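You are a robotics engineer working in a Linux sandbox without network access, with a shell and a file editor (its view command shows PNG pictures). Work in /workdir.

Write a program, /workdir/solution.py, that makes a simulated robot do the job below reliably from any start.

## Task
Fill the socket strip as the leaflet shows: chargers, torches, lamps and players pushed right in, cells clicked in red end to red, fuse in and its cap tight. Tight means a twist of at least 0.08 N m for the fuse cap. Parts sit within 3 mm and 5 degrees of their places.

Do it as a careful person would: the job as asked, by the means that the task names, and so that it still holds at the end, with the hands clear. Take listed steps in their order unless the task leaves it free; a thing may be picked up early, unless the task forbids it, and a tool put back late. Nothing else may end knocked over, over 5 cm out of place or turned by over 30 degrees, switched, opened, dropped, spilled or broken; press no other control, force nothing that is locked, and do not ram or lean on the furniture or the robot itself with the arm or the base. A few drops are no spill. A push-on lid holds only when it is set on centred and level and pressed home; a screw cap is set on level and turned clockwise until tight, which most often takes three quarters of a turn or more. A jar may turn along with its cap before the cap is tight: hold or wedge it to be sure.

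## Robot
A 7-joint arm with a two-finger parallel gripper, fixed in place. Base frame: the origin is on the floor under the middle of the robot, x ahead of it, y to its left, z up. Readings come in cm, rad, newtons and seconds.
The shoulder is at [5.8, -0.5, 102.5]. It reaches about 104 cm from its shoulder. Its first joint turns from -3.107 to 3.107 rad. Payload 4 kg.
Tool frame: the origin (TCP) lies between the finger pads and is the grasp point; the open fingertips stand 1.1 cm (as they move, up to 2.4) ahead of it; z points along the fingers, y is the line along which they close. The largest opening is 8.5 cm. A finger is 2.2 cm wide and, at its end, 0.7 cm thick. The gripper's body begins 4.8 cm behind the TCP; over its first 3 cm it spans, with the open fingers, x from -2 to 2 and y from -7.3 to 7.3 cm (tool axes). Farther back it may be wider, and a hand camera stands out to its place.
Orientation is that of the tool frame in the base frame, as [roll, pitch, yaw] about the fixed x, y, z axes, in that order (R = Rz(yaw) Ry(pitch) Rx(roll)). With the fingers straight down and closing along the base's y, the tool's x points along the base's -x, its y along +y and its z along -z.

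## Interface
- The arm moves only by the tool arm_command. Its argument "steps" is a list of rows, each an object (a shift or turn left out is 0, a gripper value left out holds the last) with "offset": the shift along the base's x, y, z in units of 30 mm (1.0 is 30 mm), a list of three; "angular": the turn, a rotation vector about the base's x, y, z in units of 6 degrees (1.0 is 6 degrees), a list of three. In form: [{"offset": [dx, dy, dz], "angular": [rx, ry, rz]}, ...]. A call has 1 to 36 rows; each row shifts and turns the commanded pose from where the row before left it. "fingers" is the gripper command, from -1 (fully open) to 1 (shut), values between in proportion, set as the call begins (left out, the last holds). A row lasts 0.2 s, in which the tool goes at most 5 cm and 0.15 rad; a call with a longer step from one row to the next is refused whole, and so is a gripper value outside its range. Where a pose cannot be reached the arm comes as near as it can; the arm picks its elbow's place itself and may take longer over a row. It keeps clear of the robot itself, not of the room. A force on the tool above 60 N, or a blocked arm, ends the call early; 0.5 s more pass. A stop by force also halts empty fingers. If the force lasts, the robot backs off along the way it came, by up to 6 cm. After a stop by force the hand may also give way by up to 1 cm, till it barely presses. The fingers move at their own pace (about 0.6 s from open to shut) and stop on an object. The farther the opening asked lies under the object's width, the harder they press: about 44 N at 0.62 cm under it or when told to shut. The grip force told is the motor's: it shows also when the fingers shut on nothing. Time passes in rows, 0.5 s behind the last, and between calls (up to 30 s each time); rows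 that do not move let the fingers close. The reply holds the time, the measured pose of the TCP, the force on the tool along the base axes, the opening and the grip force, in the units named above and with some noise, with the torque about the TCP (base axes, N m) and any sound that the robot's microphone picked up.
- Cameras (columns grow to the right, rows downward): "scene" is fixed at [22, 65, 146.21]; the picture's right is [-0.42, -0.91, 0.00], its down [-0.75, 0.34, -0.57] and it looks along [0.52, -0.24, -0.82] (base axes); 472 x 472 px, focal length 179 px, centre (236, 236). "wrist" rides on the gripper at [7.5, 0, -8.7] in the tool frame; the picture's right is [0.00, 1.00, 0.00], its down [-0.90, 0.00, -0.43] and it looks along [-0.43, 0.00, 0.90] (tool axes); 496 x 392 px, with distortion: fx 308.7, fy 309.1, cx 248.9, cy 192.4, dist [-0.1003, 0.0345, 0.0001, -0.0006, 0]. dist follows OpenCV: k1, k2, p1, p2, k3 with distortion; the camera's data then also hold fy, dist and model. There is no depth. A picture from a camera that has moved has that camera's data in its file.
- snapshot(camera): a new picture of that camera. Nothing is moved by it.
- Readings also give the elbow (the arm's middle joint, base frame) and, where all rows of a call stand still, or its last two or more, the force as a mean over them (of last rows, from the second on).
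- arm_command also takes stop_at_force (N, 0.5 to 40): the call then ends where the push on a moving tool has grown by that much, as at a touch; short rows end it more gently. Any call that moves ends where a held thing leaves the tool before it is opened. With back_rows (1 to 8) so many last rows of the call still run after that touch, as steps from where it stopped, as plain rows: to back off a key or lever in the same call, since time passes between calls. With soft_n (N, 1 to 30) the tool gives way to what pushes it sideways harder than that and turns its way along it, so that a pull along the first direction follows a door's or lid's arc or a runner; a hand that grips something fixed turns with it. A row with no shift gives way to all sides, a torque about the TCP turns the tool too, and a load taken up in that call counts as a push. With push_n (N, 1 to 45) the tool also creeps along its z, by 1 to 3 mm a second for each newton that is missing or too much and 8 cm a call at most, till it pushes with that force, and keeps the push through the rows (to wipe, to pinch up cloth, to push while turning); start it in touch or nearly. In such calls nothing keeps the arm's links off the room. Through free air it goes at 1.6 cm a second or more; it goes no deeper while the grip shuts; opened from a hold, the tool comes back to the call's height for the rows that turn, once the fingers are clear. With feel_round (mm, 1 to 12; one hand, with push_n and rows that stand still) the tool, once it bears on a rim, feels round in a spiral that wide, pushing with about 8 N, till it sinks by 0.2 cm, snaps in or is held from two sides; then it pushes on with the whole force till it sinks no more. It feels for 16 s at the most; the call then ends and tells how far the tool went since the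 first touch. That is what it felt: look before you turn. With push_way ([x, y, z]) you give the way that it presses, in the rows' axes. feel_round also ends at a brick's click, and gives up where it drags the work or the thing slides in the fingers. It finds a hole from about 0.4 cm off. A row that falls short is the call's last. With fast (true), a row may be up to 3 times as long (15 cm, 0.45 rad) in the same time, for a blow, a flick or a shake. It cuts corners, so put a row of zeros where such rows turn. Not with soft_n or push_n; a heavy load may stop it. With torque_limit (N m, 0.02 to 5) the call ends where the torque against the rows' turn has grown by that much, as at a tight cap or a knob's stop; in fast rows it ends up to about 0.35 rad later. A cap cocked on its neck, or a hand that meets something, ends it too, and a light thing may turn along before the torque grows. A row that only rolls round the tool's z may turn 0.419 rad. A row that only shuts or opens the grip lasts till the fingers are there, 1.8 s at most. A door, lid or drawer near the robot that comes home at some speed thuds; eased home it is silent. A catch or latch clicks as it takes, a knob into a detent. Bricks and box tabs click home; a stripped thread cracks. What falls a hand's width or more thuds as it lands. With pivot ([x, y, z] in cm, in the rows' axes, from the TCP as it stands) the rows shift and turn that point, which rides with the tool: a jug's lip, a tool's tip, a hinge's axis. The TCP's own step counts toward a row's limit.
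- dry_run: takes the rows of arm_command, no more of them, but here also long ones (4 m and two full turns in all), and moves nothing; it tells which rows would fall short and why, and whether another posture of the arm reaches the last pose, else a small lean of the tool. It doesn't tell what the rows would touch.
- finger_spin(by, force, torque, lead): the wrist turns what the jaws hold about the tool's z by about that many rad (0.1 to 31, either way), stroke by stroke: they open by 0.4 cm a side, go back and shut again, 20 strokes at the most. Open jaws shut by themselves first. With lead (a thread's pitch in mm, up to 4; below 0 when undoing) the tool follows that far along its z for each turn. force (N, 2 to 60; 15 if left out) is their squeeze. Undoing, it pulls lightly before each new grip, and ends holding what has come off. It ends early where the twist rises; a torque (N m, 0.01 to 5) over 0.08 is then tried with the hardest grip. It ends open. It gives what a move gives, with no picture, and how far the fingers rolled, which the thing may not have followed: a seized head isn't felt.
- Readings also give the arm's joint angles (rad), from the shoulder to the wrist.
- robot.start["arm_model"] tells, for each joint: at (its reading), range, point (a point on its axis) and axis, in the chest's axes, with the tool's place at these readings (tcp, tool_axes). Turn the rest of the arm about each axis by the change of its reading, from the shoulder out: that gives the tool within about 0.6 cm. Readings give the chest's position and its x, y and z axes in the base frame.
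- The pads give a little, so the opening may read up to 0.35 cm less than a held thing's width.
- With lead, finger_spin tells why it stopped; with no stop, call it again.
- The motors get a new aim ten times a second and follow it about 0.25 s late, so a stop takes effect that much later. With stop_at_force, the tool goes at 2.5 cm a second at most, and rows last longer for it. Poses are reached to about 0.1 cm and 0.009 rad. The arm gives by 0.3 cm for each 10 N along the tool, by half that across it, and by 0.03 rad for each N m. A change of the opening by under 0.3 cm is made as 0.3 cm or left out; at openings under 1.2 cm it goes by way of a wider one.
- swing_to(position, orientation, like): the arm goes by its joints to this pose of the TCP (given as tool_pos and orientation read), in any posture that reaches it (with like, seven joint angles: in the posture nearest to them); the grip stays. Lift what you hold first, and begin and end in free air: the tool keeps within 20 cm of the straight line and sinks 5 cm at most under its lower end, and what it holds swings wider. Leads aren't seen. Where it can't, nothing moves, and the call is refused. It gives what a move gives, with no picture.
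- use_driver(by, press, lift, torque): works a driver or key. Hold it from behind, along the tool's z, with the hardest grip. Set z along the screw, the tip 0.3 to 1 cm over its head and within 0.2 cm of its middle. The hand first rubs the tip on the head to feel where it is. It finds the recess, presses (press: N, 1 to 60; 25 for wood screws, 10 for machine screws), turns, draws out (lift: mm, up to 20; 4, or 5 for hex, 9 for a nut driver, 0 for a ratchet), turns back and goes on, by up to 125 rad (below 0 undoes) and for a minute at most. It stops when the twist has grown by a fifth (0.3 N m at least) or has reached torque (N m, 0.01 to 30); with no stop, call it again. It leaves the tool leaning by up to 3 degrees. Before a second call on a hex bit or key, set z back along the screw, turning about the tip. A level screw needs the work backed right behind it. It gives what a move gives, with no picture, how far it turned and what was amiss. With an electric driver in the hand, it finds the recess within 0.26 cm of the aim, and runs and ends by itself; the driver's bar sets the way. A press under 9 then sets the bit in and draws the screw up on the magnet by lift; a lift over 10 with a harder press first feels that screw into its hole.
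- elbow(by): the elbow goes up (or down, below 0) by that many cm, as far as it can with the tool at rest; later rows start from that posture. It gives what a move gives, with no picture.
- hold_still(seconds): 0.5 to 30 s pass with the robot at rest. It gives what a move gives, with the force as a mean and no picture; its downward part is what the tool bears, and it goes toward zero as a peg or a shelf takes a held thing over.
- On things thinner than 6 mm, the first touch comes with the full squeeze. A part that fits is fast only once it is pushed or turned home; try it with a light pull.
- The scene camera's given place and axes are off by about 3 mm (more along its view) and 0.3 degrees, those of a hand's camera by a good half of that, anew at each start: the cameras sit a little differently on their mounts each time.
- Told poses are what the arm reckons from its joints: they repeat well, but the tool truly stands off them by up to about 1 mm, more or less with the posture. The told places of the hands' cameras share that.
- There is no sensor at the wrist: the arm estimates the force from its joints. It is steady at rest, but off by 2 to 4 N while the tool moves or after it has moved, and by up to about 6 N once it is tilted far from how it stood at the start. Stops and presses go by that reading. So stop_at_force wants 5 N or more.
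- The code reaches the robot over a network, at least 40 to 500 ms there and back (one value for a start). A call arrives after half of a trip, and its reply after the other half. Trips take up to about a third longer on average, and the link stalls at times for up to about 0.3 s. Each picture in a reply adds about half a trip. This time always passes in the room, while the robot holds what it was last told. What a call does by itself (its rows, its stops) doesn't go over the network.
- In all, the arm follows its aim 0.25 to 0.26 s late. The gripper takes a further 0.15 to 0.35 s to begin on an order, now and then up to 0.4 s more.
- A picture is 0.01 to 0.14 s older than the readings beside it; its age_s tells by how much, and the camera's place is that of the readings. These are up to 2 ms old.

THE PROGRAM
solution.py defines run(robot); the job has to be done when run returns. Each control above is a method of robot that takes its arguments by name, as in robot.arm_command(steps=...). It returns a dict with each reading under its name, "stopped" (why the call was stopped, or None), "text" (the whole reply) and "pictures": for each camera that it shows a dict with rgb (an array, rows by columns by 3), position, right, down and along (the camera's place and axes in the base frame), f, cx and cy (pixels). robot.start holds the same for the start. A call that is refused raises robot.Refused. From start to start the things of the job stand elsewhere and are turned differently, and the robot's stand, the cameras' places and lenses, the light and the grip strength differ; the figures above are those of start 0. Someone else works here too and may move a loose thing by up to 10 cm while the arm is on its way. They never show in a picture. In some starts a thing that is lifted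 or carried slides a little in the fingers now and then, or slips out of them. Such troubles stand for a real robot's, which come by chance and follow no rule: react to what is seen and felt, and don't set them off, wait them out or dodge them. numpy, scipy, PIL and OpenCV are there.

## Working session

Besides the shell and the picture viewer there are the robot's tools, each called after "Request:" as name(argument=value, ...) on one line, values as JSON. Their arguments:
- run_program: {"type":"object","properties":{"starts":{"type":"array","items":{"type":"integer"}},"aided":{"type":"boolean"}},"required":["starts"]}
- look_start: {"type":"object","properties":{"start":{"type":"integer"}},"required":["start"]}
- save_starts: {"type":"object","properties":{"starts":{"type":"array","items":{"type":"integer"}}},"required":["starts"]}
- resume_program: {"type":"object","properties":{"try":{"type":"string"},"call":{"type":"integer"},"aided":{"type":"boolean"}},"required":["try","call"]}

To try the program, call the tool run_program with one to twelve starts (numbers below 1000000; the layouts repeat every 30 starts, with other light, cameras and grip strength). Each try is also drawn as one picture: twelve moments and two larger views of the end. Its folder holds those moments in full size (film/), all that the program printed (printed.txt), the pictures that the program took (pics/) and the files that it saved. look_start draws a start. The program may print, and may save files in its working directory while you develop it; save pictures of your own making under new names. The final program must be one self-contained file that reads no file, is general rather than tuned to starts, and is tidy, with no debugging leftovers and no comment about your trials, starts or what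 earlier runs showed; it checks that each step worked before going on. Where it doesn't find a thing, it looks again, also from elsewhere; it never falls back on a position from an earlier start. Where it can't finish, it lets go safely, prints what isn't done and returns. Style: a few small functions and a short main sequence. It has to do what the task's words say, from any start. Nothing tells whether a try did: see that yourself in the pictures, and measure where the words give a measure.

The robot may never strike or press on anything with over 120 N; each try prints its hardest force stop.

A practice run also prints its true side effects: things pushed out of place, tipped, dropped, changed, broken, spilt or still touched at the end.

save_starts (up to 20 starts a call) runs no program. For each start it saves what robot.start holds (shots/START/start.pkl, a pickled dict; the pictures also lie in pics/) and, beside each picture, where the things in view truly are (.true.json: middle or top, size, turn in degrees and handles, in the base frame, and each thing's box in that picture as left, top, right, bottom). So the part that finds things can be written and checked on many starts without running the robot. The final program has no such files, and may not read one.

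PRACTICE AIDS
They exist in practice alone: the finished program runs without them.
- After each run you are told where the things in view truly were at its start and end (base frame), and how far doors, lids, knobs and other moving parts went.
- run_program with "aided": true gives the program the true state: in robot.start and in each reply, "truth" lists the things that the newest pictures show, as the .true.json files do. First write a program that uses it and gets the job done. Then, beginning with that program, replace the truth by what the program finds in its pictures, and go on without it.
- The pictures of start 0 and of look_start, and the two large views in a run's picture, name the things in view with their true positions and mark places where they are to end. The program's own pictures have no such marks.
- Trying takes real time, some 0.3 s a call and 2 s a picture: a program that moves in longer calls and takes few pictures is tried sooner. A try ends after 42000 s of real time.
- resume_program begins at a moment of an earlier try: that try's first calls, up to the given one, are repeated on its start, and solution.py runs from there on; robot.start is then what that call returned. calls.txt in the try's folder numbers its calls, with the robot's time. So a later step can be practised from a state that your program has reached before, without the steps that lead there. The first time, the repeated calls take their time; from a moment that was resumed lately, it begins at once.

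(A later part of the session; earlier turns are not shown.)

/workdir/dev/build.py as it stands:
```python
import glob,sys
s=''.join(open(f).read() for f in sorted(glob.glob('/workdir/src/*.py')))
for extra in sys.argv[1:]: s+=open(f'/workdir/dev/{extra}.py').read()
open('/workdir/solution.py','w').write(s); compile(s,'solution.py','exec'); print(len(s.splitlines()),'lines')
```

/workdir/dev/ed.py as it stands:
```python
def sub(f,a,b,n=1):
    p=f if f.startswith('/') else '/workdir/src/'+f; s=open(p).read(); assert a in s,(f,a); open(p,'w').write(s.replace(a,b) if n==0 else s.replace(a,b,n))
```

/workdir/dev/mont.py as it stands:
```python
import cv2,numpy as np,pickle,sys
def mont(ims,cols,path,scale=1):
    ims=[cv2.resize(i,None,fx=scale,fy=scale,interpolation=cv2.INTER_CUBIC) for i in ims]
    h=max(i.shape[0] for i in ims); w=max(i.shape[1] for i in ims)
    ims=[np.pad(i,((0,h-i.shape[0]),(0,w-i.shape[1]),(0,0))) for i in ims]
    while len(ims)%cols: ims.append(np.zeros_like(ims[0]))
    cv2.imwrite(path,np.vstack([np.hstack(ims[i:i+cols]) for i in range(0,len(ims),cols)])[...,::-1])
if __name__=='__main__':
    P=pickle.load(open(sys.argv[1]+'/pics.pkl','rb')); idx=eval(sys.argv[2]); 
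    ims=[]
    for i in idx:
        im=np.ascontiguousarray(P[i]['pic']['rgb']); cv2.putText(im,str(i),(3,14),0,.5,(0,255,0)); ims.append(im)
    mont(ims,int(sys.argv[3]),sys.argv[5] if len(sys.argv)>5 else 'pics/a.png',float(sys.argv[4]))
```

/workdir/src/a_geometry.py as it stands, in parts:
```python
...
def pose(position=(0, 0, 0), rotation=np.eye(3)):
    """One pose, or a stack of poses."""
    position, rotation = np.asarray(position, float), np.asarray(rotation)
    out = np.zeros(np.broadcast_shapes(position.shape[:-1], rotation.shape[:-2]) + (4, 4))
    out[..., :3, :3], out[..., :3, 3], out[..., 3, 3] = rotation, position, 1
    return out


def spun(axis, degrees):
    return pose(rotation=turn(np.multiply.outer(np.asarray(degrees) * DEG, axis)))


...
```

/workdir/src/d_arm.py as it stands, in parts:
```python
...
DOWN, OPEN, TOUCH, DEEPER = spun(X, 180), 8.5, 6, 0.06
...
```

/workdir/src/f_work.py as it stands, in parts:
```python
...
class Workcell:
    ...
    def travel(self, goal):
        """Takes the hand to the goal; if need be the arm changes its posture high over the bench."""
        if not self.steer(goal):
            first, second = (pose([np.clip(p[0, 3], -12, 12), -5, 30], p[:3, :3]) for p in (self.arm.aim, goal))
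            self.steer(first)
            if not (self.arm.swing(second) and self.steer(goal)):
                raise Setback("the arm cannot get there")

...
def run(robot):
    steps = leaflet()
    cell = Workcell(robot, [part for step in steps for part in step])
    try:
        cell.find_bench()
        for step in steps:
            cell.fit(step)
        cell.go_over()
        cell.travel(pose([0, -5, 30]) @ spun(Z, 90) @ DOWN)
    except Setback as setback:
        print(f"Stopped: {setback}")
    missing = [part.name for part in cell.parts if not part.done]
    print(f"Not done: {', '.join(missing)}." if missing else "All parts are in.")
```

```bash
cd /workdir && cat dev/debug.py; cat dev/endpos.py; df -h . | tail -1
```

```text
# ================= development logging (not part of the final program)
import pickle, time, traceback
np.set_printoptions(precision=2, suppress=True, linewidth=200)
LOG = open("log.txt", "w"); META = []; TRUTH = {}; STATE = {}
_print = print
def log(*a):
    c = STATE.get("cell"); t = c.arm.reply.get("time_s", 0) if c else 0
    _print("%4.0f" % t, *a, file=LOG); LOG.flush()
def print(*a):
    log("PRINT", *a)
    if a[0].startswith(("Not done", "All parts", "Stopped")): _print(*a)
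def tw(e): return np.concatenate([e[:3, 3], np.degrees(turn_vector(e[:3, :3]))])
def describe(at):
    return "%s lean %.0f slant %.0f yaw %.0f" % (at[:3, 3], angle(at[:3, 2], -Z), 90 - angle(at[:3, 1], Z), np.degrees(np.arctan2(at[1, 0], at[0, 0])))
def true_err(c, part, at):
    if at is None: return ""
    mid = apply(at, part.kind.shape.middle); key = "rechargeable" if part.name.startswith("cell") else "fuse cap" if part.name == "fuse cap" else part.name.split()[0]
    T = [t for t in TRUTH.get("last") or [] if (t["name"] == "fuse" if part.name == "fuse" else t["name"].startswith(key))]
    s = "at %s tilt %.0f" % (mid, angle(at[:3, 2], Z))
    if not T: return s
    t = min(T, key=lambda t: np.linalg.norm(apply(inverse(c.arm.bench), t["centre"]) - mid))
    return s + " err %s true tilt %d" % (mid - apply(inverse(c.arm.bench), t["centre"]), t["tilt"])
class Spy:
    def __init__(s, robot): s.robot, s.start, s.Refused, s.n = robot, robot.start, robot.Refused, 0
    def __getattr__(s, name):
        def call(**kw):
            r = getattr(s.robot, name)(**kw); s.n += 1
            if r.get("truth") is not None:
                TRUTH["last"] = r["truth"] + [t for t in TRUTH.get("last") or [] if t["name"] not in [u["name"] for u in r["truth"]]]
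            known = ('stopped','text','time_s','tool_pos','orientation','ft_force','ft_torque','width','finger_force','joint angles','elbow','pictures','truth','chest position','chest axes',"joints allow a turn about the tool's z of",'mean force','stops so far')
            more = {k: v for k, v in r.items() if k not in known and 'stopped' not in k}
            if name != "snapshot" and (r["stopped"] and "stop_at_force" not in kw or more or "push_n" in kw or name == "elbow"):
                log("      #%d" % s.n, name, "z %.2f" % (r["tool_pos"][2] - STATE["cell"].arm.bench[2, 3]), "F", r["ft_force"], "Tz", r["ft_torque"][2], "w", r["width"], (r["stopped"] or "")[:70], str(more or "").replace("the tool went since the first touch", "went")[:330])
            return r
        return call
def wrap(cls, name, after=None, before=None):
    if not hasattr(cls, name): return
    old = getattr(cls, name)
    def new(self, *a, **k):
        memo = before(self, *a, **k) if before else None; t = time.process_time()
        r = old(self, *a, **k); STATE["cpu"] = time.process_time() - t
        if after: after(self, r, memo, *a, **k)
        return r
    setattr(cls, name, new)
def saw(c, v, memo, *a):
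    META.append(dict(v2=1, call=c.robot.n, pose=v.pose, tool=v.tool, told=v.told, width=c.arm.width, white=c.white, bench=c.arm.bench, mount=c.mount, truth=TRUTH.get("last"),
                     parts=[(p.name, p.pose, p.done) for p in c.parts], shift=c.camera_shift, held=c.held and c.held.name, in_hand=c.in_hand)); v.number = len(META) - 1
    pickle.dump(META, open("meta.pkl", "wb"))
wrap(Workcell, "__init__", lambda c, r, m, *a: STATE.update(cell=c))
wrap(Workcell, "look", saw)
wrap(Workcell, "calibrate", lambda c, r, m, *a: log("bench", tw(c.arm.bench), "mount", tw(c.mount), "white", c.white))
_locate = locate
def locate(*a):
    r = _locate(*a); STATE["score"] = r[0]; return r
_agreement = agreement
def agreement(*a, **k):
    r = STATE["agree"] = _agreement(*a, **k); return r
wrap(Workcell, "find", lambda c, r, m, part, views, enough: log("  find" if len(views) == 2 else "  glimpse", part.name, "%.2f" % STATE["score"], true_err(c, part, part.pose), "views", [v.number for v in views][-2:]))
wrap(Workcell, "in_view", lambda c, r, m, part: log("  in_view %.2f" % STATE["agree"][0], part.name, true_err(c, part, part.pose), "view", len(META) - 1))
wrap(Workcell, "advance", None, lambda c, part: log("== FIT", part.name, "#%d" % c.robot.n, "view", len(META) - 1))
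wrap(Workcell, "press_home", None, lambda c, part: log("  PRESS HOME", part.name, part.fast, tw(inverse(pose(part.place[:3, 3])) @ part.pose @ inverse(pose(rotation=part.place[:3, :3])))))
wrap(Workcell, "confirm", lambda c, r, m, part: log("  confirmed", part.name, true_err(c, part, part.place)))
wrap(Workcell, "make_room", None, lambda c, part: log("  MAKE ROOM"))
wrap(Planner, "shove", lambda p, r, m, *a: log("  SHOVE", describe(r[0]), "by", (r[1] - r[0])[:3, 3], "%.1fs" % STATE["cpu"]))
wrap(Workcell, "survey", None, lambda c: log("== SURVEY #%d" % c.robot.n))
wrap(Arm, "swing", lambda a, r, m, goal: log("  swing", r, describe(goal), m, "->", a.reply["joint angles"]), lambda a, goal: a.reply["joint angles"])
wrap(Arm, "tap", lambda a, r, m, touch: log("      tap", touch[:2, 3], "z %.2f" % r, "F", a.reply["ft_force"][2]))
wrap(Arm, "lower", lambda a, r, m, goal, g: log("      lower", r, "off", (a.tool - goal)[:3, 3], "%.1f" % swing_angle(a.tool, goal), "F", a.reply["ft_force"][2], "J", np.array(a.reply["joint angles"])))
_move = Arm.move
def move(a, goal, step=2.5, **o):
    r = _move(a, goal, step, **o)
    if step == 0.17: STATE.setdefault("press", []).append("%.2f/%.0f" % (a.tool[2, 3], a.reply["ft_force"][2]))
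    return r
Arm.move = move
wrap(Arm, "press", lambda a, r, m, *f: log("      press", " ".join(STATE.pop("press", [])), "end %.2f/%.0f" % (a.tool[2, 3], a.reply["ft_force"][2]), a.heard))
def hold_note(c, r, m):
    s = STATE["agree"]
    log("  hold %.2f best %.2f at %.1f" % (s[:5].max(), s.max(), s.argmax() * 0.1 - 0.2), "" if c.in_hand is m else "SLID", "w", c.arm.width, true_err(c, c.held, META[-1]["tool"] @ c.in_hand), "view", len(META) - 1)
wrap(Workcell, "see_hold", hold_note, lambda c: c.in_hand)
wrap(Planner, "first_move", lambda p, r, m, at, goal, *a: log("  plan", describe(r[0][0]), "w", r[0][2], "askew %.0f" % (0 if p.kind.twins is ROUND else swing_angle(r[0][0] @ r[0][1], at)), "-> goal" if np.allclose(r[1], goal) else "-> %s" % tw(r[1]), "%.1fs" % STATE["cpu"]))
wrap(Workcell, "carry", lambda c, r, m, *a: log("  put", describe(r)))
_run = run
def run(robot):
    try: _run(Spy(robot))
    except Exception: log(traceback.format_exc()); raise
    log("END cpu %.0f" % time.process_time(), "setbacks", {p.name: p.setbacks for p in STATE["cell"].parts if p.setbacks})
def restored(robot, run_dir, view):
    m = pickle.load(open("/workdir/runs/%s/meta.pkl" % run_dir, "rb"))[view]; steps = leaflet()
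    start = dict(robot.start); s0 = pickle.load(open("/workdir/shots/%d/start.pkl" % (int(run_dir.split("start")[1]) % 30), "rb"))
    spy = Spy(robot); spy.start = {**s0, **start, "pictures": s0["pictures"]}
    c = Workcell(spy, [p for s in steps for p in s]); c.arm.bench, c.mount, c.white, c.unknown_height = m["bench"], m["mount"], m["white"], 0
    c.camera_shift = m.get("shift", pose(-(s0["pictures"]["wrist"]["position"] - (pose(s0["tool_pos"], Rotation.from_euler("xyz", s0["orientation"]).as_matrix()) @ CAMERA)[:3, 3])))
    for p, (n, at, done) in zip(c.parts, m["parts"]):
        p.pose, p.done, p.home = at, done, at
        if done: p.pose = p.place = min((g for g, _ in p.goals), key=lambda g: abs(g - at).sum()); p.fast = True
        if n == m["held"] and not done and not c.held: c.held, c.in_hand, c.held_width = p, m["in_hand"], round(m["width"], 1)
    return c, steps
def say(c, tag=""):
    r = c.arm.reply; _print(tag, c.arm.tool[:3, 3], "F", r["ft_force"], "T", r["ft_torque"], "w", r["width"], r.get("heard", ""), (r["stopped"] or "")[:60])

def part_named(c, name): return next(p for p in c.parts if p.name == name)
def force(c):
    c.arm.reply = c.robot.hold_still(seconds=0.6); return c.arm.bench[:3, :3].T @ c.arm.reply["ft_force"]
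# endpos.py RUN... : true end places of the gadgets and cells against their chargers (aided runs)
exec(open('/workdir/dev/lib.py').read())
for run in sys.argv[1:]:
    m=meta(run)[-1]; B=inverse(m['bench']); T={t['name'].split()[0]:t for t in m['truth']}; s=''
    for host,pair in PORTS.items():
        for c,x in zip(pair,PORT_X):
            d=apply(B,T[c]['centre'])-apply(B,T[host]['centre'])-[x,0,0]; s+=' %s(%.2f,%.2f,%.1f t%d)'%(c[:3],*d,T[c]['tilt'])
    print(run,s)
/dev/vda        252G  3.9G   78G   5% /
```

```bash
cd /workdir && python - <<'E'
import sys; sys.path.insert(0,'dev')
from ed import sub
sub('f_work.py','cell.travel(pose([0, -5, 30]) @ spun(Z, 90) @ DOWN)','cell.travel(pose([0, 0, 32]) @ spun(Z, 90) @ spun(Y, -25) @ DOWN)')
E
grep -n "cell.travel" src/f_work.py; python dev/build.py debug
```

```text
450:        cell.travel(pose([0, 0, 32]) @ spun(Z, 90) @ spun(Y, -25) @ DOWN)
1815 lines
```

Request:
run_program(starts=[24,25,26,27,28,29], aided=true)

```text
start 24: the program ran to its end; ended at 1277 s after 658 calls; force stops 0; side effects: none; picture: runs/034_start24/film.png
truly, at the start (base frame, cm): black usb charger middle [46.0, 31.4, 76.6], turned 120.0 degrees; red usb torch middle [32.5, 34.7, 77.1], turned -45.0 degrees; green usb lamp middle [21.9, 45.3, 77.7], turned -45.0 degrees; teal cell charger middle [62.9, 16.4, 76.9], turned -45.0 degrees; rechargeable cell middle [50.4, 20.0, 74.9], turned -45.0 degrees; rechargeable cell middle [47.2, 16.8, 74.9], turned 135.0 degrees; white usb charger middle [33.5, 45.7, 76.7], turned -45.0 degrees; blue usb player middle [36.1, 31.1, 76.9], turned -45.0 degrees; yellow usb torch middle [26.2, 32.7, 73.8], turned -72.0 degrees; purple cell charger middle [40.8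, 38.4, 76.9], turned -45.0 degrees; rechargeable cell middle [56.3, 13.9, 74.9], turned 135.0 degrees; rechargeable cell middle [53.3, 10.9, 74.9], turned -45.0 degrees; grey usb charger middle [55.6, 23.6, 76.7], turned -45.0 degrees; pink usb player middle [39.6, 27.6, 76.9], turned -45.0 degrees; orange usb lamp middle [29.0, 38.2, 77.7], turned -45.0 degrees; fuse cap middle [62.8, -4.2, 74.1], turned 39.0 degrees
truly, at the end (base frame, cm): black usb charger middle [45.5, 47.2, 77.7], turned -45.0 degrees; red usb torch middle [44.5, 48.2, 83.2], turned -45.0 degrees; green usb lamp middle [46.4, 46.2, 83.8], turned -45.0 degrees; teal cell charger middle [51.2, 41.5, 77.9], turned -45.0 degrees; rechargeable cell middle [52.3, 42.6, 80.6], turned -45.0 degrees; rechargeable cell middle [61.7, 28.8, 80.5], turned -45.0 degrees; white usb charger middle [57.1, 35.6, 77.7], turned -45.0 degrees; blue usb player middle [56.1, 36.6, 83.0], turned -45.0 degrees; yellow usb torch middle [58.0, 34.6, 83.2], turned -44.0 degrees; purple cell charger middle [62.8, 29.9, 77.9], turned -45.0 degrees; rechargeable cell middle [63.9, 30.9, 80.5], turned -45.0 degrees; rechargeable cell middle [50.2, 40.5, 80.6], turned -45.0 degrees; grey usb charger middle [68.7, 24.0, 77.7], turned -45.0 degrees; pink usb player middle [67.7, 25.0, 83.0], turned -45.0 degrees; orange usb lamp middle [69.7, 23.0, 83.8], turned 135.0 degrees; fuse cap middle [39.1, 53.5, 78.1], turned 147.0 degrees
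All parts are in.

start 25: the program ran to its end; ended at 1657 s after 892 calls; force stops 0; side effects: none; picture: runs/034_start25/film.png
truly, at the start (base frame, cm): fuse middle [59.4, 14.8, 75.1], turned -45.0 degrees; black usb charger middle [48.2, 38.0, 76.7], turned -45.0 degrees; red usb torch middle [30.1, 34.7, 73.6], turned -108.0 degrees; green usb lamp middle [21.9, 52.3, 77.7], turned -45.0 degrees; teal cell charger middle [62.9, 23.4, 76.9], turned -45.0 degrees; rechargeable cell middle [50.4, 27.1, 74.9], turned -45.0 degrees; rechargeable cell middle [47.2, 23.9, 74.9], turned 135.0 degrees; white usb charger middle [33.5, 52.8, 76.7], turned -45.0 degrees; blue usb player middle [36.1, 38.2, 76.9], turned -45.0 degrees; yellow usb torch middle [21.8, 43.6, 73.8], turned -39.0 degrees; purple cell charger middle [40.8, 45.5, 76.9], turned -45.0 degrees; rechargeable cell middle [56.3, 21.0, 74.9], turned 135.0 degrees; rechargeable cell middle [53.3, 17.9, 74.9], turned -45.0 degrees; grey usb charger middle [55.6, 30.7, 76.7], turned -45.0 degrees; pink usb player middle [39.6, 34.6, 76.9], turned -45.0 degrees; orange usb lamp middle [29.0, 45.3, 77.7], turned -45.0 degrees
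truly, at the end (base frame, cm): black usb charger middle [45.5, 54.2, 77.7], turned -45.0 degrees; red usb torch middle [44.5, 55.2, 83.2], turned -45.0 degrees; green usb lamp middle [46.5, 53.3, 83.8], turned -45.0 degrees; teal cell charger middle [51.2, 48.5, 77.9], turned -45.0 degrees; rechargeable cell middle [63.9, 38.0, 80.5], turned -45.0 degrees; rechargeable cell middle [50.2, 47.5, 80.5], turned -45.0 degrees; white usb charger middle [57.1, 42.6, 77.7], turned -45.0 degrees; blue usb player middle [56.1, 43.6, 83.0], turned -45.0 degrees; yellow usb torch middle [58.1, 41.7, 83.2], turned -45.0 degrees; purple cell charger middle [62.8, 36.9, 77.9], turned -45.0 degrees; rechargeable cell middle [52.3, 49.6, 80.5], turned -45.0 degrees; rechargeable cell middle [61.7, 35.9, 80.5], turned -45.0 degrees; grey usb charger middle [68.7, 31.0, 77.7], turned -45.0 degrees; pink usb player middle [67.7, 32.0, 83.0], turned -45.0 degrees; orange usb lamp middle [69.7, 30.1, 83.8], turned -45.0 degrees; fuse cap middle [39.1, 60.6, 78.1], turned -95.0 degrees
All parts are in.

start 26: the program ran to its end; ended at 1727 s after 767 calls; force stops 0; side effects: none; picture: runs/034_start26/film.png
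truly, at the start (base frame, cm): black usb charger middle [48.2, 38.1, 76.7], turned -45.0 degrees; red usb torch middle [29.3, 40.1, 73.8], turned 134.0 degrees; green usb lamp middle [21.9, 52.3, 77.7], turned -45.0 degrees; teal cell charger middle [78.9, 23.3, 75.6], turned 66.0 degrees; rechargeable cell middle [50.4, 27.1, 74.9], turned -45.0 degrees; rechargeable cell middle [47.2, 23.9, 74.9], turned 135.0 degrees; white usb charger middle [33.5, 52.8, 76.7], turned -45.0 degrees; blue usb player middle [36.0, 38.2, 76.9], turned -45.0 degrees; yellow usb torch middle [21.4, 43.4, 73.6], turned -113.0 degrees; purple cell charger middle [40.8, 45.5, 76.9], turned -45.0 degrees; rechargeable cell middle [56.3, 21.0, 74.9], turned 135.0 degrees; rechargeable cell middle [53.3, 18.0, 74.9], turned -45.0 degrees; grey usb charger middle [55.6, 30.7, 76.7], turned -45.0 degrees; pink usb player middle [39.6, 34.7, 76.9], turned -45.0 degrees; orange usb lamp middle [29.0, 45.3, 77.7], turned -45.0 degrees; fuse cap middle [71.3, 15.9, 74.1], turned 71.0 degrees
truly, at the end (base frame, cm): black usb charger middle [45.4, 54.3, 77.7], turned -45.0 degrees; red usb torch middle [44.5, 55.3, 83.2], turned -45.0 degrees; green usb lamp middle [46.4, 53.3, 83.8], turned -45.0 degrees; teal cell charger middle [51.2, 48.5, 77.9], turned -45.0 degrees; rechargeable cell middle [63.9, 38.0, 80.6], turned -45.0 degrees; rechargeable cell middle [50.1, 47.5, 80.5], turned -45.0 degrees; white usb charger middle [57.1, 42.7, 77.7], turned -45.0 degrees; blue usb player middle [56.1, 43.6, 83.0], turned -45.0 degrees; yellow usb torch middle [58.1, 41.6, 83.2], turned 134.0 degrees; purple cell charger middle [62.8, 36.9, 77.9], turned -45.0 degrees; rechargeable cell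 middle [52.3, 49.6, 80.5], turned -45.0 degrees; rechargeable cell middle [61.8, 35.9, 80.6], turned -45.0 degrees; grey usb charger middle [68.6, 31.1, 77.7], turned -45.0 degrees; pink usb player middle [67.6, 32.1, 83.0], turned -45.0 degrees; orange usb lamp middle [69.5, 30.2, 83.8], turned 135.0 degrees; fuse cap middle [39.1, 60.6, 78.1], turned 163.0 degrees
All parts are in.

start 27: the program ran to its end; ended at 1529 s after 765 calls; force stops 0; side effects: none; picture: runs/034_start27/film.png
truly, at the start (base frame, cm): black usb charger middle [41.1, 31.0, 76.7], turned -45.0 degrees; red usb torch middle [28.5, 36.8, 73.8], turned -43.0 degrees; green usb lamp middle [14.8, 45.3, 77.7], turned -45.0 degrees; teal cell charger middle [66.5, 11.4, 75.6], turned -31.0 degrees; rechargeable cell middle [43.3, 20.0, 74.9], turned -45.0 degrees; rechargeable cell middle [40.1, 16.8, 74.9], turned 135.0 degrees; white usb charger middle [26.4, 45.7, 76.7], turned -45.0 degrees; blue usb player middle [29.0, 31.1, 76.9], turned -45.0 degrees; yellow usb torch middle [21.7, 33.1, 73.8], turned 136.0 degrees; purple cell charger middle [33.7, 38.4, 76.9], turned -45.0 degrees; rechargeable cell middle [49.2, 13.9, 74.9], turned 135.0 degrees; rechargeable cell middle [46.0, 11.1, 74.9], turned -45.0 degrees; grey usb charger middle [48.5, 23.6, 76.7], turned -45.0 degrees; pink usb player middle [32.5, 27.6, 76.9], turned -45.0 degrees; orange usb lamp middle [21.9, 38.2, 77.7], turned -45.0 degrees; fuse cap middle [56.9, 0.9, 74.5], turned 6.0 degrees
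truly, at the end (base frame, cm): black usb charger middle [38.4, 47.2, 77.7], turned -45.0 degrees; red usb torch middle [37.4, 48.2, 83.2], turned -45.0 degrees; green usb lamp middle [39.5, 46.1, 83.8], turned -45.0 degrees; teal cell charger middle [44.1, 41.5, 77.9], turned -45.0 degrees; rechargeable cell middle [45.2, 42.5, 80.5], turned -45.0 degrees; rechargeable cell middle [43.1, 40.4, 80.5], turned -45.0 degrees; white usb charger middle [50.0, 35.6, 77.7], turned -45.0 degrees; blue usb player middle [49.0, 36.6, 83.0], turned -45.0 degrees; yellow usb torch middle [51.0, 34.6, 83.2], turned 135.0 degrees; purple cell charger middle [55.7, 29.9, 77.9], turned -45.0 degrees; rechargeable cell middle [56.8, 31.0, 80.5], turned -45.0 degrees; rechargeable cell middle [54.7, 28.9, 80.6], turned -45.0 degrees; grey usb charger middle [61.6, 24.0, 77.7], turned -45.0 degrees; pink usb player middle [60.6, 25.0, 83.0], turned -45.0 degrees; orange usb lamp middle [62.6, 23.0, 83.8], turned 135.0 degrees; fuse cap middle [32.0, 53.5, 78.1], turned 153.0 degrees
All parts are in.

start 28: the program ran to its end; ended at 5863 s after 2988 calls; force stops 0; side effects: cs teal charger on the floor; picture: runs/034_start28/film.png
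truly, at the start (base frame, cm): fuse middle [66.5, 14.9, 75.1], turned -45.0 degrees; black usb charger middle [55.3, 38.1, 76.7], turned -45.0 degrees; red usb torch middle [41.1, 34.0, 73.8], turned -37.0 degrees; green usb lamp middle [29.0, 52.3, 77.7], turned -45.0 degrees; teal cell charger middle [77.4, 15.1, 75.6], turned -97.0 degrees; rechargeable cell middle [57.5, 27.1, 74.9], turned -45.0 degrees; rechargeable cell middle [54.2, 23.9, 74.9], turned 135.0 degrees; white usb charger middle [35.4, 63.1, 75.6], turned -103.0 degrees; blue usb player middle [43.1, 38.2, 76.9], turned -45.0 degrees; yellow usb torch middle [30.5, 45.9, 73.8], turned 133.0 degrees; purple cell charger middle [47.9, 45.5, 76.9], turned -45.0 degrees; rechargeable cell middle [63.3, 21.0, 74.9], turned 135.0 degrees; rechargeable cell middle [60.4, 18.0, 74.9], turned -45.0 degrees; grey usb charger middle [62.6, 30.7, 76.7], turned -45.0 degrees; pink usb player middle [46.7, 34.7, 76.9], turned -45.0 degrees; orange usb lamp middle [36.0, 45.3, 77.7], turned -45.0 degrees
truly, at the end (base frame, cm): black usb charger middle [52.5, 54.3, 77.7], turned -45.0 degrees; red usb torch middle [51.6, 55.3, 83.2], turned -44.0 degrees; green usb lamp middle [53.5, 53.3, 83.8], turned -45.0 degrees; teal cell charger middle [34.3, -38.9, 2.6], turned -122.0 degrees; rechargeable cell middle [70.9, 38.0, 80.5], turned -45.0 degrees; rechargeable cell middle [68.8, 35.9, 80.5], turned -45.0 degrees; white usb charger middle [64.1, 42.7, 77.7], turned -45.0 degrees; blue usb player middle [63.1, 43.7, 83.0], turned 135.0 degrees; yellow usb torch middle [65.2, 41.8, 83.3], turned 135.0 degrees; purple cell charger middle [69.8, 36.9, 77.9], turned -45.0 degrees; grey usb charger middle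 [75.7, 31.1, 77.7], turned -45.0 degrees; pink usb player middle [74.7, 32.1, 83.0], turned -45.0 degrees; orange usb lamp middle [76.7, 30.1, 83.8], turned -45.0 degrees; fuse cap middle [46.1, 60.6, 78.1], turned 52.0 degrees; leaflet middle [72.2, 71.5, 86.3], turned -51.0 degrees
Not done: teal charger, cell 2, cell 4.

start 29: the program ran to its end; ended at 1467 s after 683 calls; force stops 0; side effects: none; picture: runs/034_start29/film.png
truly, at the start (base frame, cm): fuse middle [59.4, 21.9, 75.1], turned -45.0 degrees; black usb charger middle [48.2, 45.1, 76.7], turned -45.0 degrees; red usb torch middle [29.7, 43.9, 73.8], turned 159.0 degrees; green usb lamp middle [21.9, 59.4, 77.7], turned -45.0 degrees; teal cell charger middle [65.1, 28.1, 76.9], turned 144.0 degrees; rechargeable cell middle [50.4, 34.1, 74.9], turned -45.0 degrees; rechargeable cell middle [47.5, 30.6, 74.9], turned 135.0 degrees; white usb charger middle [30.1, 62.7, 76.7], turned -94.0 degrees; blue usb player middle [36.0, 45.3, 76.9], turned -45.0 degrees; yellow usb torch middle [21.1, 54.0, 73.8], turned -56.0 degrees; purple cell charger middle [40.8, 52.6, 76.9], turned -45.0 degrees; rechargeable cell middle [56.3, 28.0, 74.9], turned 135.0 degrees; rechargeable cell middle [53.3, 25.0, 74.9], turned -45.0 degrees; grey usb charger middle [55.6, 37.8, 76.7], turned -45.0 degrees; pink usb player middle [39.6, 41.7, 76.9], turned -45.0 degrees; orange usb lamp middle [29.0, 52.3, 77.7], turned -45.0 degrees
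truly, at the end (base frame, cm): black usb charger middle [45.4, 61.3, 77.7], turned -45.0 degrees; red usb torch middle [44.5, 62.3, 83.2], turned -45.0 degrees; green usb lamp middle [46.4, 60.3, 83.8], turned -45.0 degrees; teal cell charger middle [51.2, 55.6, 77.9], turned -45.0 degrees; rechargeable cell middle [63.8, 45.1, 80.5], turned -45.0 degrees; rechargeable cell middle [61.7, 43.0, 80.5], turned -45.0 degrees; white usb charger middle [57.0, 49.7, 77.7], turned -45.0 degrees; blue usb player middle [56.0, 50.8, 83.0], turned -45.0 degrees; yellow usb torch middle [58.1, 48.8, 83.3], turned -45.0 degrees; purple cell charger middle [62.8, 44.0, 77.9], turned -45.0 degrees; rechargeable cell middle [52.2, 56.7, 80.5], turned -45.0 degrees; rechargeable cell middle [50.1, 54.6, 80.5], turned -45.0 degrees; grey usb charger middle [68.6, 38.1, 77.7], turned -45.0 degrees; pink usb player middle [67.7, 39.1, 83.0], turned -45.0 degrees; orange usb lamp middle [69.7, 37.2, 83.8], turned -45.0 degrees; fuse cap middle [39.1, 67.7, 78.1], turned -99.0 degrees
All parts are in.
```

```bash
cd /workdir; grep -n "teal" runs/034_start28/log.txt | head -40; for s in 24 25 26 27 29; do echo == $s; grep -E "PRINT|END" runs/034_start$s/log.txt | cut -c1-200; done
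```

```text
6:  56   glimpse teal charger 0.80 at [31.92 -0.57  2.6 ] tilt 90 err [-0.05  0.03 -0.  ] true tilt 90 views [13, 14]
87: 455 == FIT teal charger #212 view 49
88: 462   find teal charger 0.76 at [31.91 -0.56  2.6 ] tilt 90 err [-0.06  0.04 -0.  ] true tilt 90 views [50, 51]
124: 615 == FIT teal charger #297 view 69
125: 625   find teal charger 0.72 at [33.05  0.48  2.59] tilt 90 err [ 0.02  0.01 -0.01] true tilt 90 views [70, 71]
127: 630   in_view 0.62 teal charger at [33.05  0.48  2.59] tilt 90 err [ 0.02  0.01 -0.01] true tilt 90 view 72
133: 659 == FIT teal charger #318 view 74
134: 669   find teal charger 0.79 at [-33.03   0.1    2.6 ] tilt 90 err [-0.01  0.03  0.  ] true tilt 90 views [75, 76]
136: 678   in_view 0.56 teal charger at [-33.03   0.1    2.6 ] tilt 90 err [-0.01  0.03  0.  ] true tilt 90 view 77
181: 821 PRINT teal charger: it did not go down into its place
220: 929 PRINT teal charger: it did not go down into its place
223: 945 PRINT teal charger: the arm was stopped on its way (stopped in row 13: the held thing left the tool; the commanded pose is now the measured one)
226: 950 == FIT teal charger #503 view 80
238: 974   glimpse teal charger 0.27  views [87, 88]
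239:1016   glimpse teal charger 0.26  views [95, 96]
251:1045   glimpse teal charger 0.27  views [103, 104]
252:1086   glimpse teal charger 0.27  views [111, 112]
264:1115   glimpse teal charger 0.28  views [119, 120]
265:1157   glimpse teal charger 0.28  views [127, 128]
277:1186   glimpse teal charger 0.27  views [135, 136]
278:1228   glimpse teal charger 0.27  views [143, 144]
290:1256   glimpse teal charger 0.28  views [151, 152]
291:1298   glimpse teal charger 0.26  views [159, 160]
292:1298 PRINT teal charger: it was not found
293:1303 == FIT teal charger #676 view 160
305:1329   glimpse teal charger 0.25  views [167, 168]
306:1370   glimpse teal charger 0.27  views [175, 176]
319:1401   glimpse teal charger 0.27  views [183, 184]
320:1442   glimpse teal charger 0.27  views [191, 192]
332:1471   glimpse teal charger 0.29  views [199, 200]
333:1513   glimpse teal charger 0.27  views [207, 208]
345:1542   glimpse teal charger 0.28  views [215, 216]
346:1584   glimpse teal charger 0.27  views [223, 224]
358:1613   glimpse teal charger 0.29  views [231, 232]
360:1658   glimpse teal charger 0.27  views [239, 240]
361:1658 PRINT teal charger: it was not found
362:1664 == FIT teal charger #853 view 240
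374:1689   glimpse teal charger 0.28  views [247, 248]
375:1730   glimpse teal charger 0.27  views [255, 256]
387:1759   glimpse teal charger 0.26  views [263, 264]
== 24
1277 PRINT All parts are in.
1277 END cpu 123 setbacks {}
== 25
 440 PRINT teal charger: the arm was stopped on its way (stopped in row 7: the held thing left the tool; the commanded pose is now the measured one)
 440 PRINT teal charger: it slipped out of the fingers
1657 PRINT All parts are in.
1657 END cpu 207 setbacks {'teal charger': 1}
== 26
 547 PRINT grey charger: it slipped out of the fingers
1727 PRINT All parts are in.
1727 END cpu 151 setbacks {'grey charger': 1}
== 27
1227 PRINT yellow torch: the arm was stopped on its way (stopped in row 14: the held thing left the tool; the commanded pose is now the measured one)
1227 PRINT yellow torch: it slipped out of the fingers
1529 PRINT All parts are in.
1529 END cpu 141 setbacks {'yellow torch': 1}
== 29
1467 PRINT All parts are in.
1467 END cpu 125 setbacks {}
```

```bash
cd /workdir && sed -n '87,94p;124,146p;176,184p;216,226p' runs/034_start28/log.txt | cut -c1-260; cat dev/pv.py
```

```text
 455 == FIT teal charger #212 view 49
 462   find teal charger 0.76 at [31.91 -0.56  2.6 ] tilt 90 err [-0.06  0.04 -0.  ] true tilt 90 views [50, 51]
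 462   MAKE ROOM
 462   SHOVE [28.65 -3.82  4.88] lean 0 slant 0 yaw 90 by [2.12 2.12 0.  ] 1.2s
 475       lower True off [0.02 0.05 0.07] 0.3 F 0.0 J [ 0.21  1.17 -0.04  0.73  0.04  1.24  0.55]
 481 == FIT white charger #224 view 51
 492   find white charger 0.68 at [-31.69   3.72   2.6 ] tilt 90 err [-0.02  0.05  0.  ] true tilt 90 views [52, 53]
 492   plan [-32.76   3.33   3.73] lean 0 slant 0 yaw 20 w 4.8 askew 0 -> [-33.65   0.1    2.6  127.28  -0.   127.28] 0.9s
 615 == FIT teal charger #297 view 69
 625   find teal charger 0.72 at [33.05  0.48  2.59] tilt 90 err [ 0.02  0.01 -0.01] true tilt 90 views [70, 71]
 625   plan [33.44  0.84  3.25] lean 10 slant -0 yaw 43 w 6.8 askew 0 -> [ -33.      0.95    2.6    -0.   -127.28  127.28] 0.9s
 630   in_view 0.62 teal charger at [33.05  0.48  2.59] tilt 90 err [ 0.02  0.01 -0.01] true tilt 90 view 72
 636       lower True off [ 0.04  0.   -0.09] 0.4 F 0.1 J [ 0.29  1.24  0.27  0.66 -0.24  1.09 -0.16]
 640   hold 0.59 best 0.59 at 0.1  w 6.8 at [33.01  0.42  5.65] tilt 90 err [-0.09  0.02 -0.06] true tilt 90 view 73
 650   hold 0.54 best 0.54 at 0.2  w 6.8 at [-33.03  -0.03   4.5 ] tilt 90 err [-0.01  0.04  0.01] true tilt 90 view 74
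 650   put [-33.    -0.45   3.18] lean 10 slant 0 yaw -90
 654       lower True off [-0.02 -0.01  0.02] 0.4 F -1.5 J [ 1.05  1.35 -0.52  0.46  0.43  1.55  2.67]
 659 == FIT teal charger #318 view 74
 669   find teal charger 0.79 at [-33.03   0.1    2.6 ] tilt 90 err [-0.01  0.03  0.  ] true tilt 90 views [75, 76]
 669   plan [-33.02  -0.21   3.76] lean 40 slant 0 yaw -90 w 6.8 askew 0 -> [  0.     0.17   3.    -0.    -0.   -90.  ] 1.0s
 678   in_view 0.56 teal charger at [-33.03   0.1    2.6 ] tilt 90 err [-0.01  0.03  0.  ] true tilt 90 view 77
 685       lower True off [-0.02  0.04 -0.03] 0.2 F -1.1 J [1.39 0.92 0.1  1.72 1.93 0.29 0.72]
 688   hold 0.65 best 0.65 at 0.0  w 6.8 at [-33.16   0.09   4.57] tilt 90 err [-0.07 -0.04 -0.03] true tilt 90 view 78
 702       #336 elbow z 8.13 F [0.8, -2.3, 0.0] Tz -0.1 w 6.12  {'out of reach, approached as far as the arm can': 'row 1'}
 706   hold 0.36 best 0.37 at 1.3  w 6.12 at [-0.    0.18  7.81] tilt 0 err [ 0.2  -0.02  3.91] true tilt 1 view 79
 706   put [-1.14  0.17  4.13] lean 50 slant 0 yaw -0
 707       lower False off [-0.02  0.06  3.92] 0.1 F -0.3 J [ 1.12  1.16  0.16  1.03  0.72  1.31 -2.15]
 710       tap [-1.39  0.17] z 8.05 F 7.8
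 713       tap [-0.89  0.17] z 8.04 F 6.3
 716       tap [-1.14  0.17] z 8.04 F 5.1
 719       tap [-1.01  0.37] z 8.03 F 5.2
 807       tap [-0.76  0.37] z 8.20 F -0.1
 810       tap [-0.64 -0.23] z 8.40 F 0.2
 813       tap [-0.76  0.37] z 8.24 F -0.4
 816       tap [-1.64  0.57] z 8.25 F 1.4
 821       press 8.15/8 8.15/10 8.15/13 end 8.86/-2 
 821 PRINT teal charger: it did not go down into its place
 823   hold 0.36 best 0.37 at 1.3  w 6.12 at [-0.04  0.1   8.52] tilt 0 err [0.17 0.04 3.92] true tilt 0 view 80
 823   put [-1.14  0.17  4.13] lean 50 slant 0 yaw -0
 825       lower False off [ 0.02 -0.02  4.  ] 0.1 F 0.0 J [ 1.13  1.16  0.18  1.03  0.7   1.29 -2.14]
 917       tap [-1.64 -0.23] z 8.30 F -0.3
 920       tap [-1.51 -0.03] z 8.28 F -1.4
 923       tap [-1.51 -0.03] z 8.28 F -1.1
 929       press 8.12/5 8.12/9 8.12/12 8.12/16 end 8.78/-2 
 929 PRINT teal charger: it did not go down into its place
 938       #498 elbow z 9.85 F [0.7, -0.7, -1.4] Tz 0.02 w 6.12  {'out of reach, approached as far as the arm can': 'row 1'}
 941       #500 arm_command z 10.58 F [-2.4, -8.4, 17.5] Tz -0.15 w 1.56 stopped in row 13: the held thing left the tool; the commanded pose is 
 945 PRINT teal charger: the arm was stopped on its way (stopped in row 13: the held thing left the tool; the commanded pose is now the measured one)
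 945       #501 arm_command z 10.66 F [2.6, -2.5, -0.1] Tz -0.04 w 2.48  {'heard': 'thud'}
 947       #502 arm_command z 11.66 F [1.9, -3.5, 0.7] Tz -0.33 w 2.48  {'heard': 'thud'}
 950 == FIT teal charger #503 view 80
# pv.py RUN "views" part [half] : crops round a part with its believed outline (pose taken from the NEXT view's meta with +1)
exec(open('/workdir/dev/lib.py').read())
run,ns,name=sys.argv[1],eval(sys.argv[2]),sys.argv[3]; M=meta(run); half=int(sys.argv[4]) if len(sys.argv)>4 else 90; ims=[]
for n in ns:
    v=view_of(run,n,M); m=M[n]; p=parts_of(M[min(max(ns)+1,len(M)-1)] if len(sys.argv)>5 else m)[name]
    at=m['tool']@m['in_hand'] if m['held']==name else p.pose
    im=draw(v,[(p.kind.shape,at)],2,apply(at,p.kind.shape.middle),half); cv2.putText(im,str(n),(3,14),0,.5,(0,255,0)); ims.append(im)
mont(ims,4,'pics/a.png')
```

```bash
cd /workdir && python dev/pv.py 034_start28 "[77,78,79,80]" "teal charger" 150; cat dev/lib.py | head -60; sed -n 328,340p runs/034_start28/calls.txt | cut -c1-200
```

```text
import sys,glob,pickle,time,json
sys.path.insert(0,'/workdir/dev')
for f in sorted(glob.glob('/workdir/src/*.py')): exec(compile(open(f).read(),f,'exec'))
from mont import mont
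np.set_printoptions(precision=2,suppress=True,linewidth=170)
def true_bench(i):
    T=json.load(open(f'/workdir/shots/{i%30}/pics/000_scene.true.json'))
    return T
def bench_of(things):
    ref={'pink':-3.6,'blue':-8.6,'orange':-18.6,'green':-28.6}
    for t in things:
        c=t['name'].split()[0]
        if c in ref and t['tilt']==0: return pose(t['centre'][:2]+[73])@spun(Z,t['yaw'])@pose([-ref[c],8.5,0])
def true_bench(i): return bench_of(json.load(open(f'/workdir/shots/{i%30}/pics/000_scene.true.json'))['things'])
def start_offset(i):
    s=pickle.load(open(f'/workdir/shots/{i}/start.pkl','rb'))
    tool=pose(s['tool_pos'],Rotation.from_euler('xyz',s['orientation']).as_matrix())
    return s['pictures']['wrist']['position']-(tool@CAMERA)[:3,3]
def load7(i):
    P=pickle.load(open(f'/workdir/runs/007_start{i}/pics.pkl','rb')); off=start_offset(i); V=[]
    for p in P:
        v=View(p['pic']); v.pose=v.told=pose(-off)@v.told; v.cover(fingers(8.5),v.told@inverse(CAMERA),6); V.append(v)
    return P,V
def tw(e): return np.concatenate([e[:3,3],np.degrees(turn_vector(e[:3,:3]))])
def draw(view,items,scale=2,centre=None,half=60):
    im=np.uint8(view.rgb.clip(0,255)); x0=y0=0
    if centre is not None:
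        c=view.project(np.array(centre,float)); x0,y0=int(c[0])-half,int(c[1])-half
        im=cv2.warpAffine(im,np.float32([[1,0,-x0],[0,1,-y0]]),(2*half,2*half))
    im=cv2.resize(im,None,fx=scale,fy=scale,interpolation=cv2.INTER_CUBIC)
    for shape,at in items:
        if at is None: continue
        pts=shape.outline(apply(inverse(at),view.pose[:3,3]))[0]
        for p in (view.project(apply(at,pts))-[x0,y0]+.5)*scale-.5:
            if abs(p).max()<5000: cv2.circle(im,(int(p[0]*8),int(p[1]*8)),6,(0,255,0),-1,cv2.LINE_AA,3)
    return im
def truth_of(P):
    T={}
    for p in P[:5]:
        B=pose(p['o']+[0,0,73],p['B'])
        for t in p['truth']:
            n=t['name']; k='cell' if 'rechargeable' in n else 'cap' if 'cap' in n else n.split()[0]
            c=apply(inverse(B),t['centre']); L=T.setdefault(k,[])
            L[:]=[x for x in L if k=='cell' and np.linalg.norm(x[0]-c)>1]+[(c,t['tilt'],(t['yaw']-np.degrees(np.arctan2(B[1,0],B[0,0]))+180)%360-180)]
    return T
def cal7(i):
    P,V=load7(i); b,m,white=pickle.load(open('/workdir/dev/cal7.pkl','rb'))[i]
    for v in V:
        v.cover(Shape(WRIST.solids[0]),v.told@inverse(CAMERA),6); v.balance(white); v.pose=inverse(b)@v.told@m
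    return P,V
import os
def meta(run): return pickle.load(open(f'/workdir/runs/{run}/meta.pkl','rb'))
def view_of(run,n,M=None):
    M=M or meta(run); m=M[n]; fs=sorted(glob.glob(f'/workdir/runs/{run}/pics/*_wrist.png'),key=lambda f:int(os.path.basename(f).split('_')[0]))
    f=fs[n+len(fs)-len(M)]; pic=json.load(open(f[:-3]+'json')); pic['rgb']=cv2.imread(f)[...,::-1]; v=View(pic); v.pose,v.tool,v.told=m['pose'],m['tool'],m['told']
    v=v.without([apply(v.tool,q) for s in (fingers(round(m['width'],1)),PALM) for _,q in s.solids],4)
    v.balance(m['white']); return v
def parts_of(m):
    P=[p for s in leaflet() for p in s]
    for p,(n,at,done) in zip(P,m['parts']):
328 683.0 s arm_command
329 685.0 s arm_command
330 686.8 s arm_command
331 688.0 s arm_command
332 688.2 s snapshot
333 693.0 s arm_command
334 697.5 s arm_command
335 701.9 s arm_command
336 705.0 s elbow
337 705.9 s arm_command
338 706.0 s snapshot
339 707.3 s arm_command
340 708.7 s arm_command
```

View /workdir/pics/a.png

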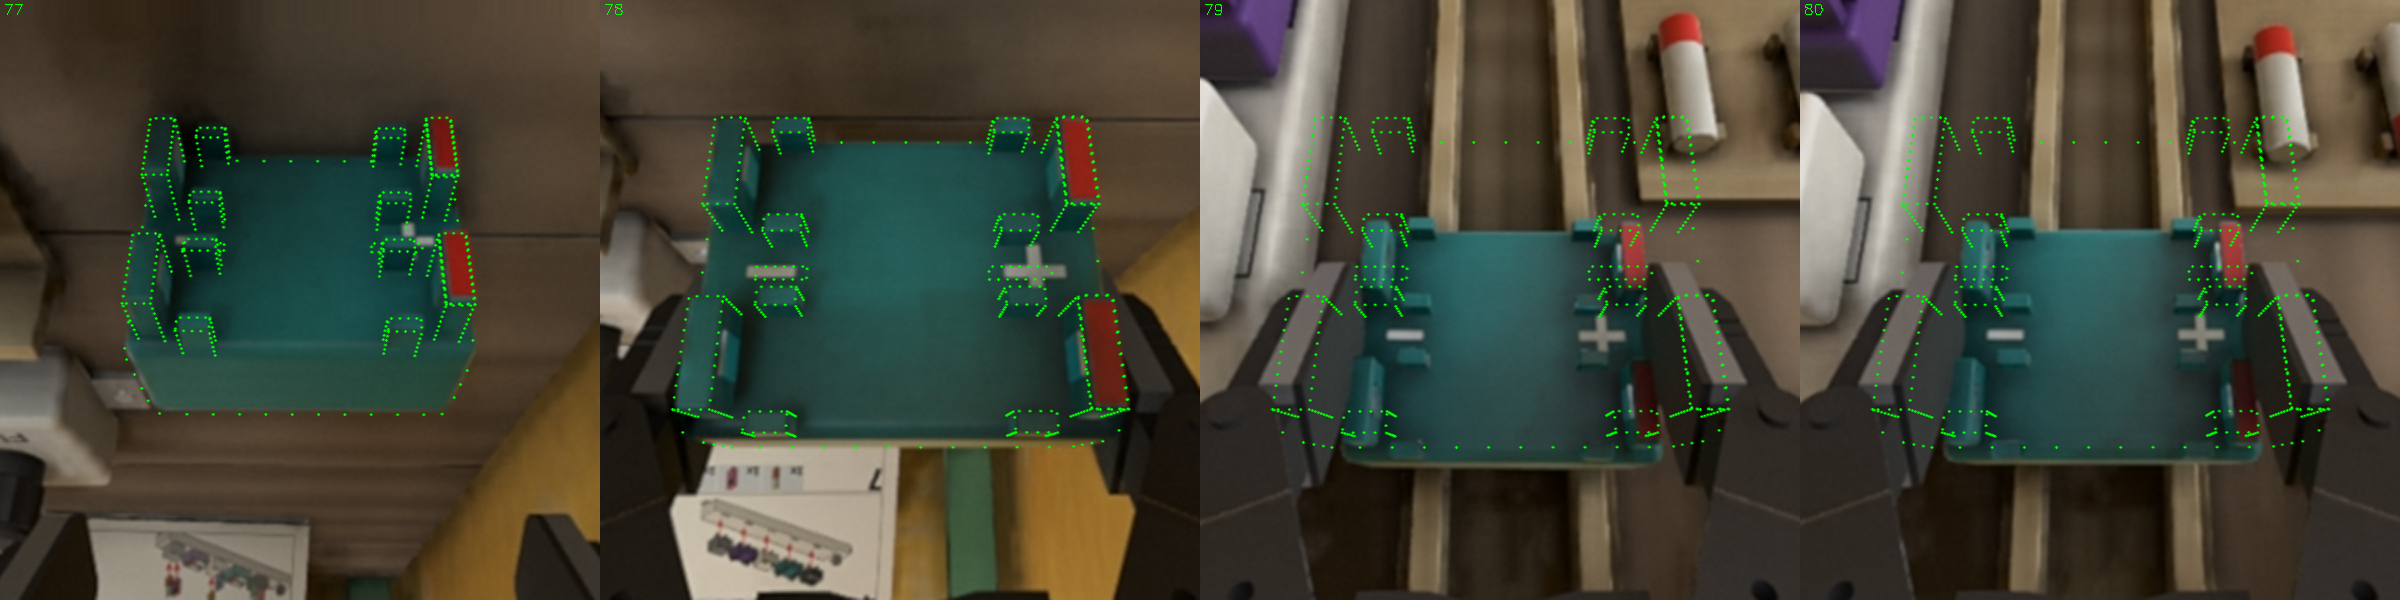

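```bash
cd /workdir && cat dev/hset.py; ls runs | sed 's/_start.*//' | sort | uniq -c; sed -n 60,90p dev/lib.py
```

```text
src=open('/workdir/dev/vset.py').read().split("if __name__")[0]; exec(src)
def job(run):
    M=meta(run); out=[]
    for i,m in enumerate(M):
        if not m['held']: continue
        P=parts_of(m); p=P[m['held']]; sh=p.kind.shape
        if not M[i-1]['held']: prior=m['in_hand']@(pose(-.3*Z) if 'v2' not in m and p.name.split()[-1] in('torch','lamp','player') else np.eye(4)); k=0
        k+=1
        if k>2 or m['width']<.3: continue
        v=view_of(run,i,M); at=v.tool@prior; a=tr(m,p.name,apply(at,sh.middle))
        if a is None: continue
        down=-way_out(v.tool); S=np.arange(-.2,2.1,.1); sc=agreement(sh,pose(np.outer(S,down))@at,[v],.1)
        e=a[0]-apply(at,sh.middle); out.append((run,i,p.name,e@down,np.linalg.norm(e-down*(e@down)),S[sc.argmax()],sc[:5].max(),sc.max(),k))
    return out
with Pool(2) as pl: R=sum(pl.map(job,sys.argv[1:] or RUNS+['017_start1']),[])
for r in R:
    if abs(r[3])>.3 or (r[5]>.25 and r[7]>1.05*r[6]): print(r[0][4:],r[1],r[2],'true %.2f (side %.2f) seen %.1f  %.2f -> %.2f  k%d'%r[3:])
print(len(R))
      1 002
      1 004
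      1 005
      1 006
     10 007
      1 008
      1 009
      1 010
      1 011
      1 012
      1 013
      1 014
      1 015
      1 016
      1 017
      1 018
      4 019
      1 020
      1 021
      1 022
      4 023
      1 024
      1 025
      1 026
      6 027
      1 028
      1 029
      1 030
      8 031
      1 032
      6 033
      6 034
    for p,(n,at,done) in zip(P,m['parts']):
        p.pose,p.done,p.fast=at,done,done
        if at is not None and 'v2' not in m and n.split()[-1] in ('torch','lamp','player'): p.pose=at@pose(-.3*Z)
    return {p.name:p for p in P}
def ground_of(P,*without):
    h=FURNITURE.copy()
    for p in P.values():
        if p.pose is not None and p.name not in without: pile(h,p.kind.shape,p.pose)
    return h
def truth_at(m,key):
    t=[t for t in m['truth'] if key in t['name']][0]; return apply(inverse(m['bench']),t['centre']),t['tilt'],(t['yaw']-np.degrees(np.arctan2(m['bench'][1,0],m['bench'][0,0]))+180)%360-180
```

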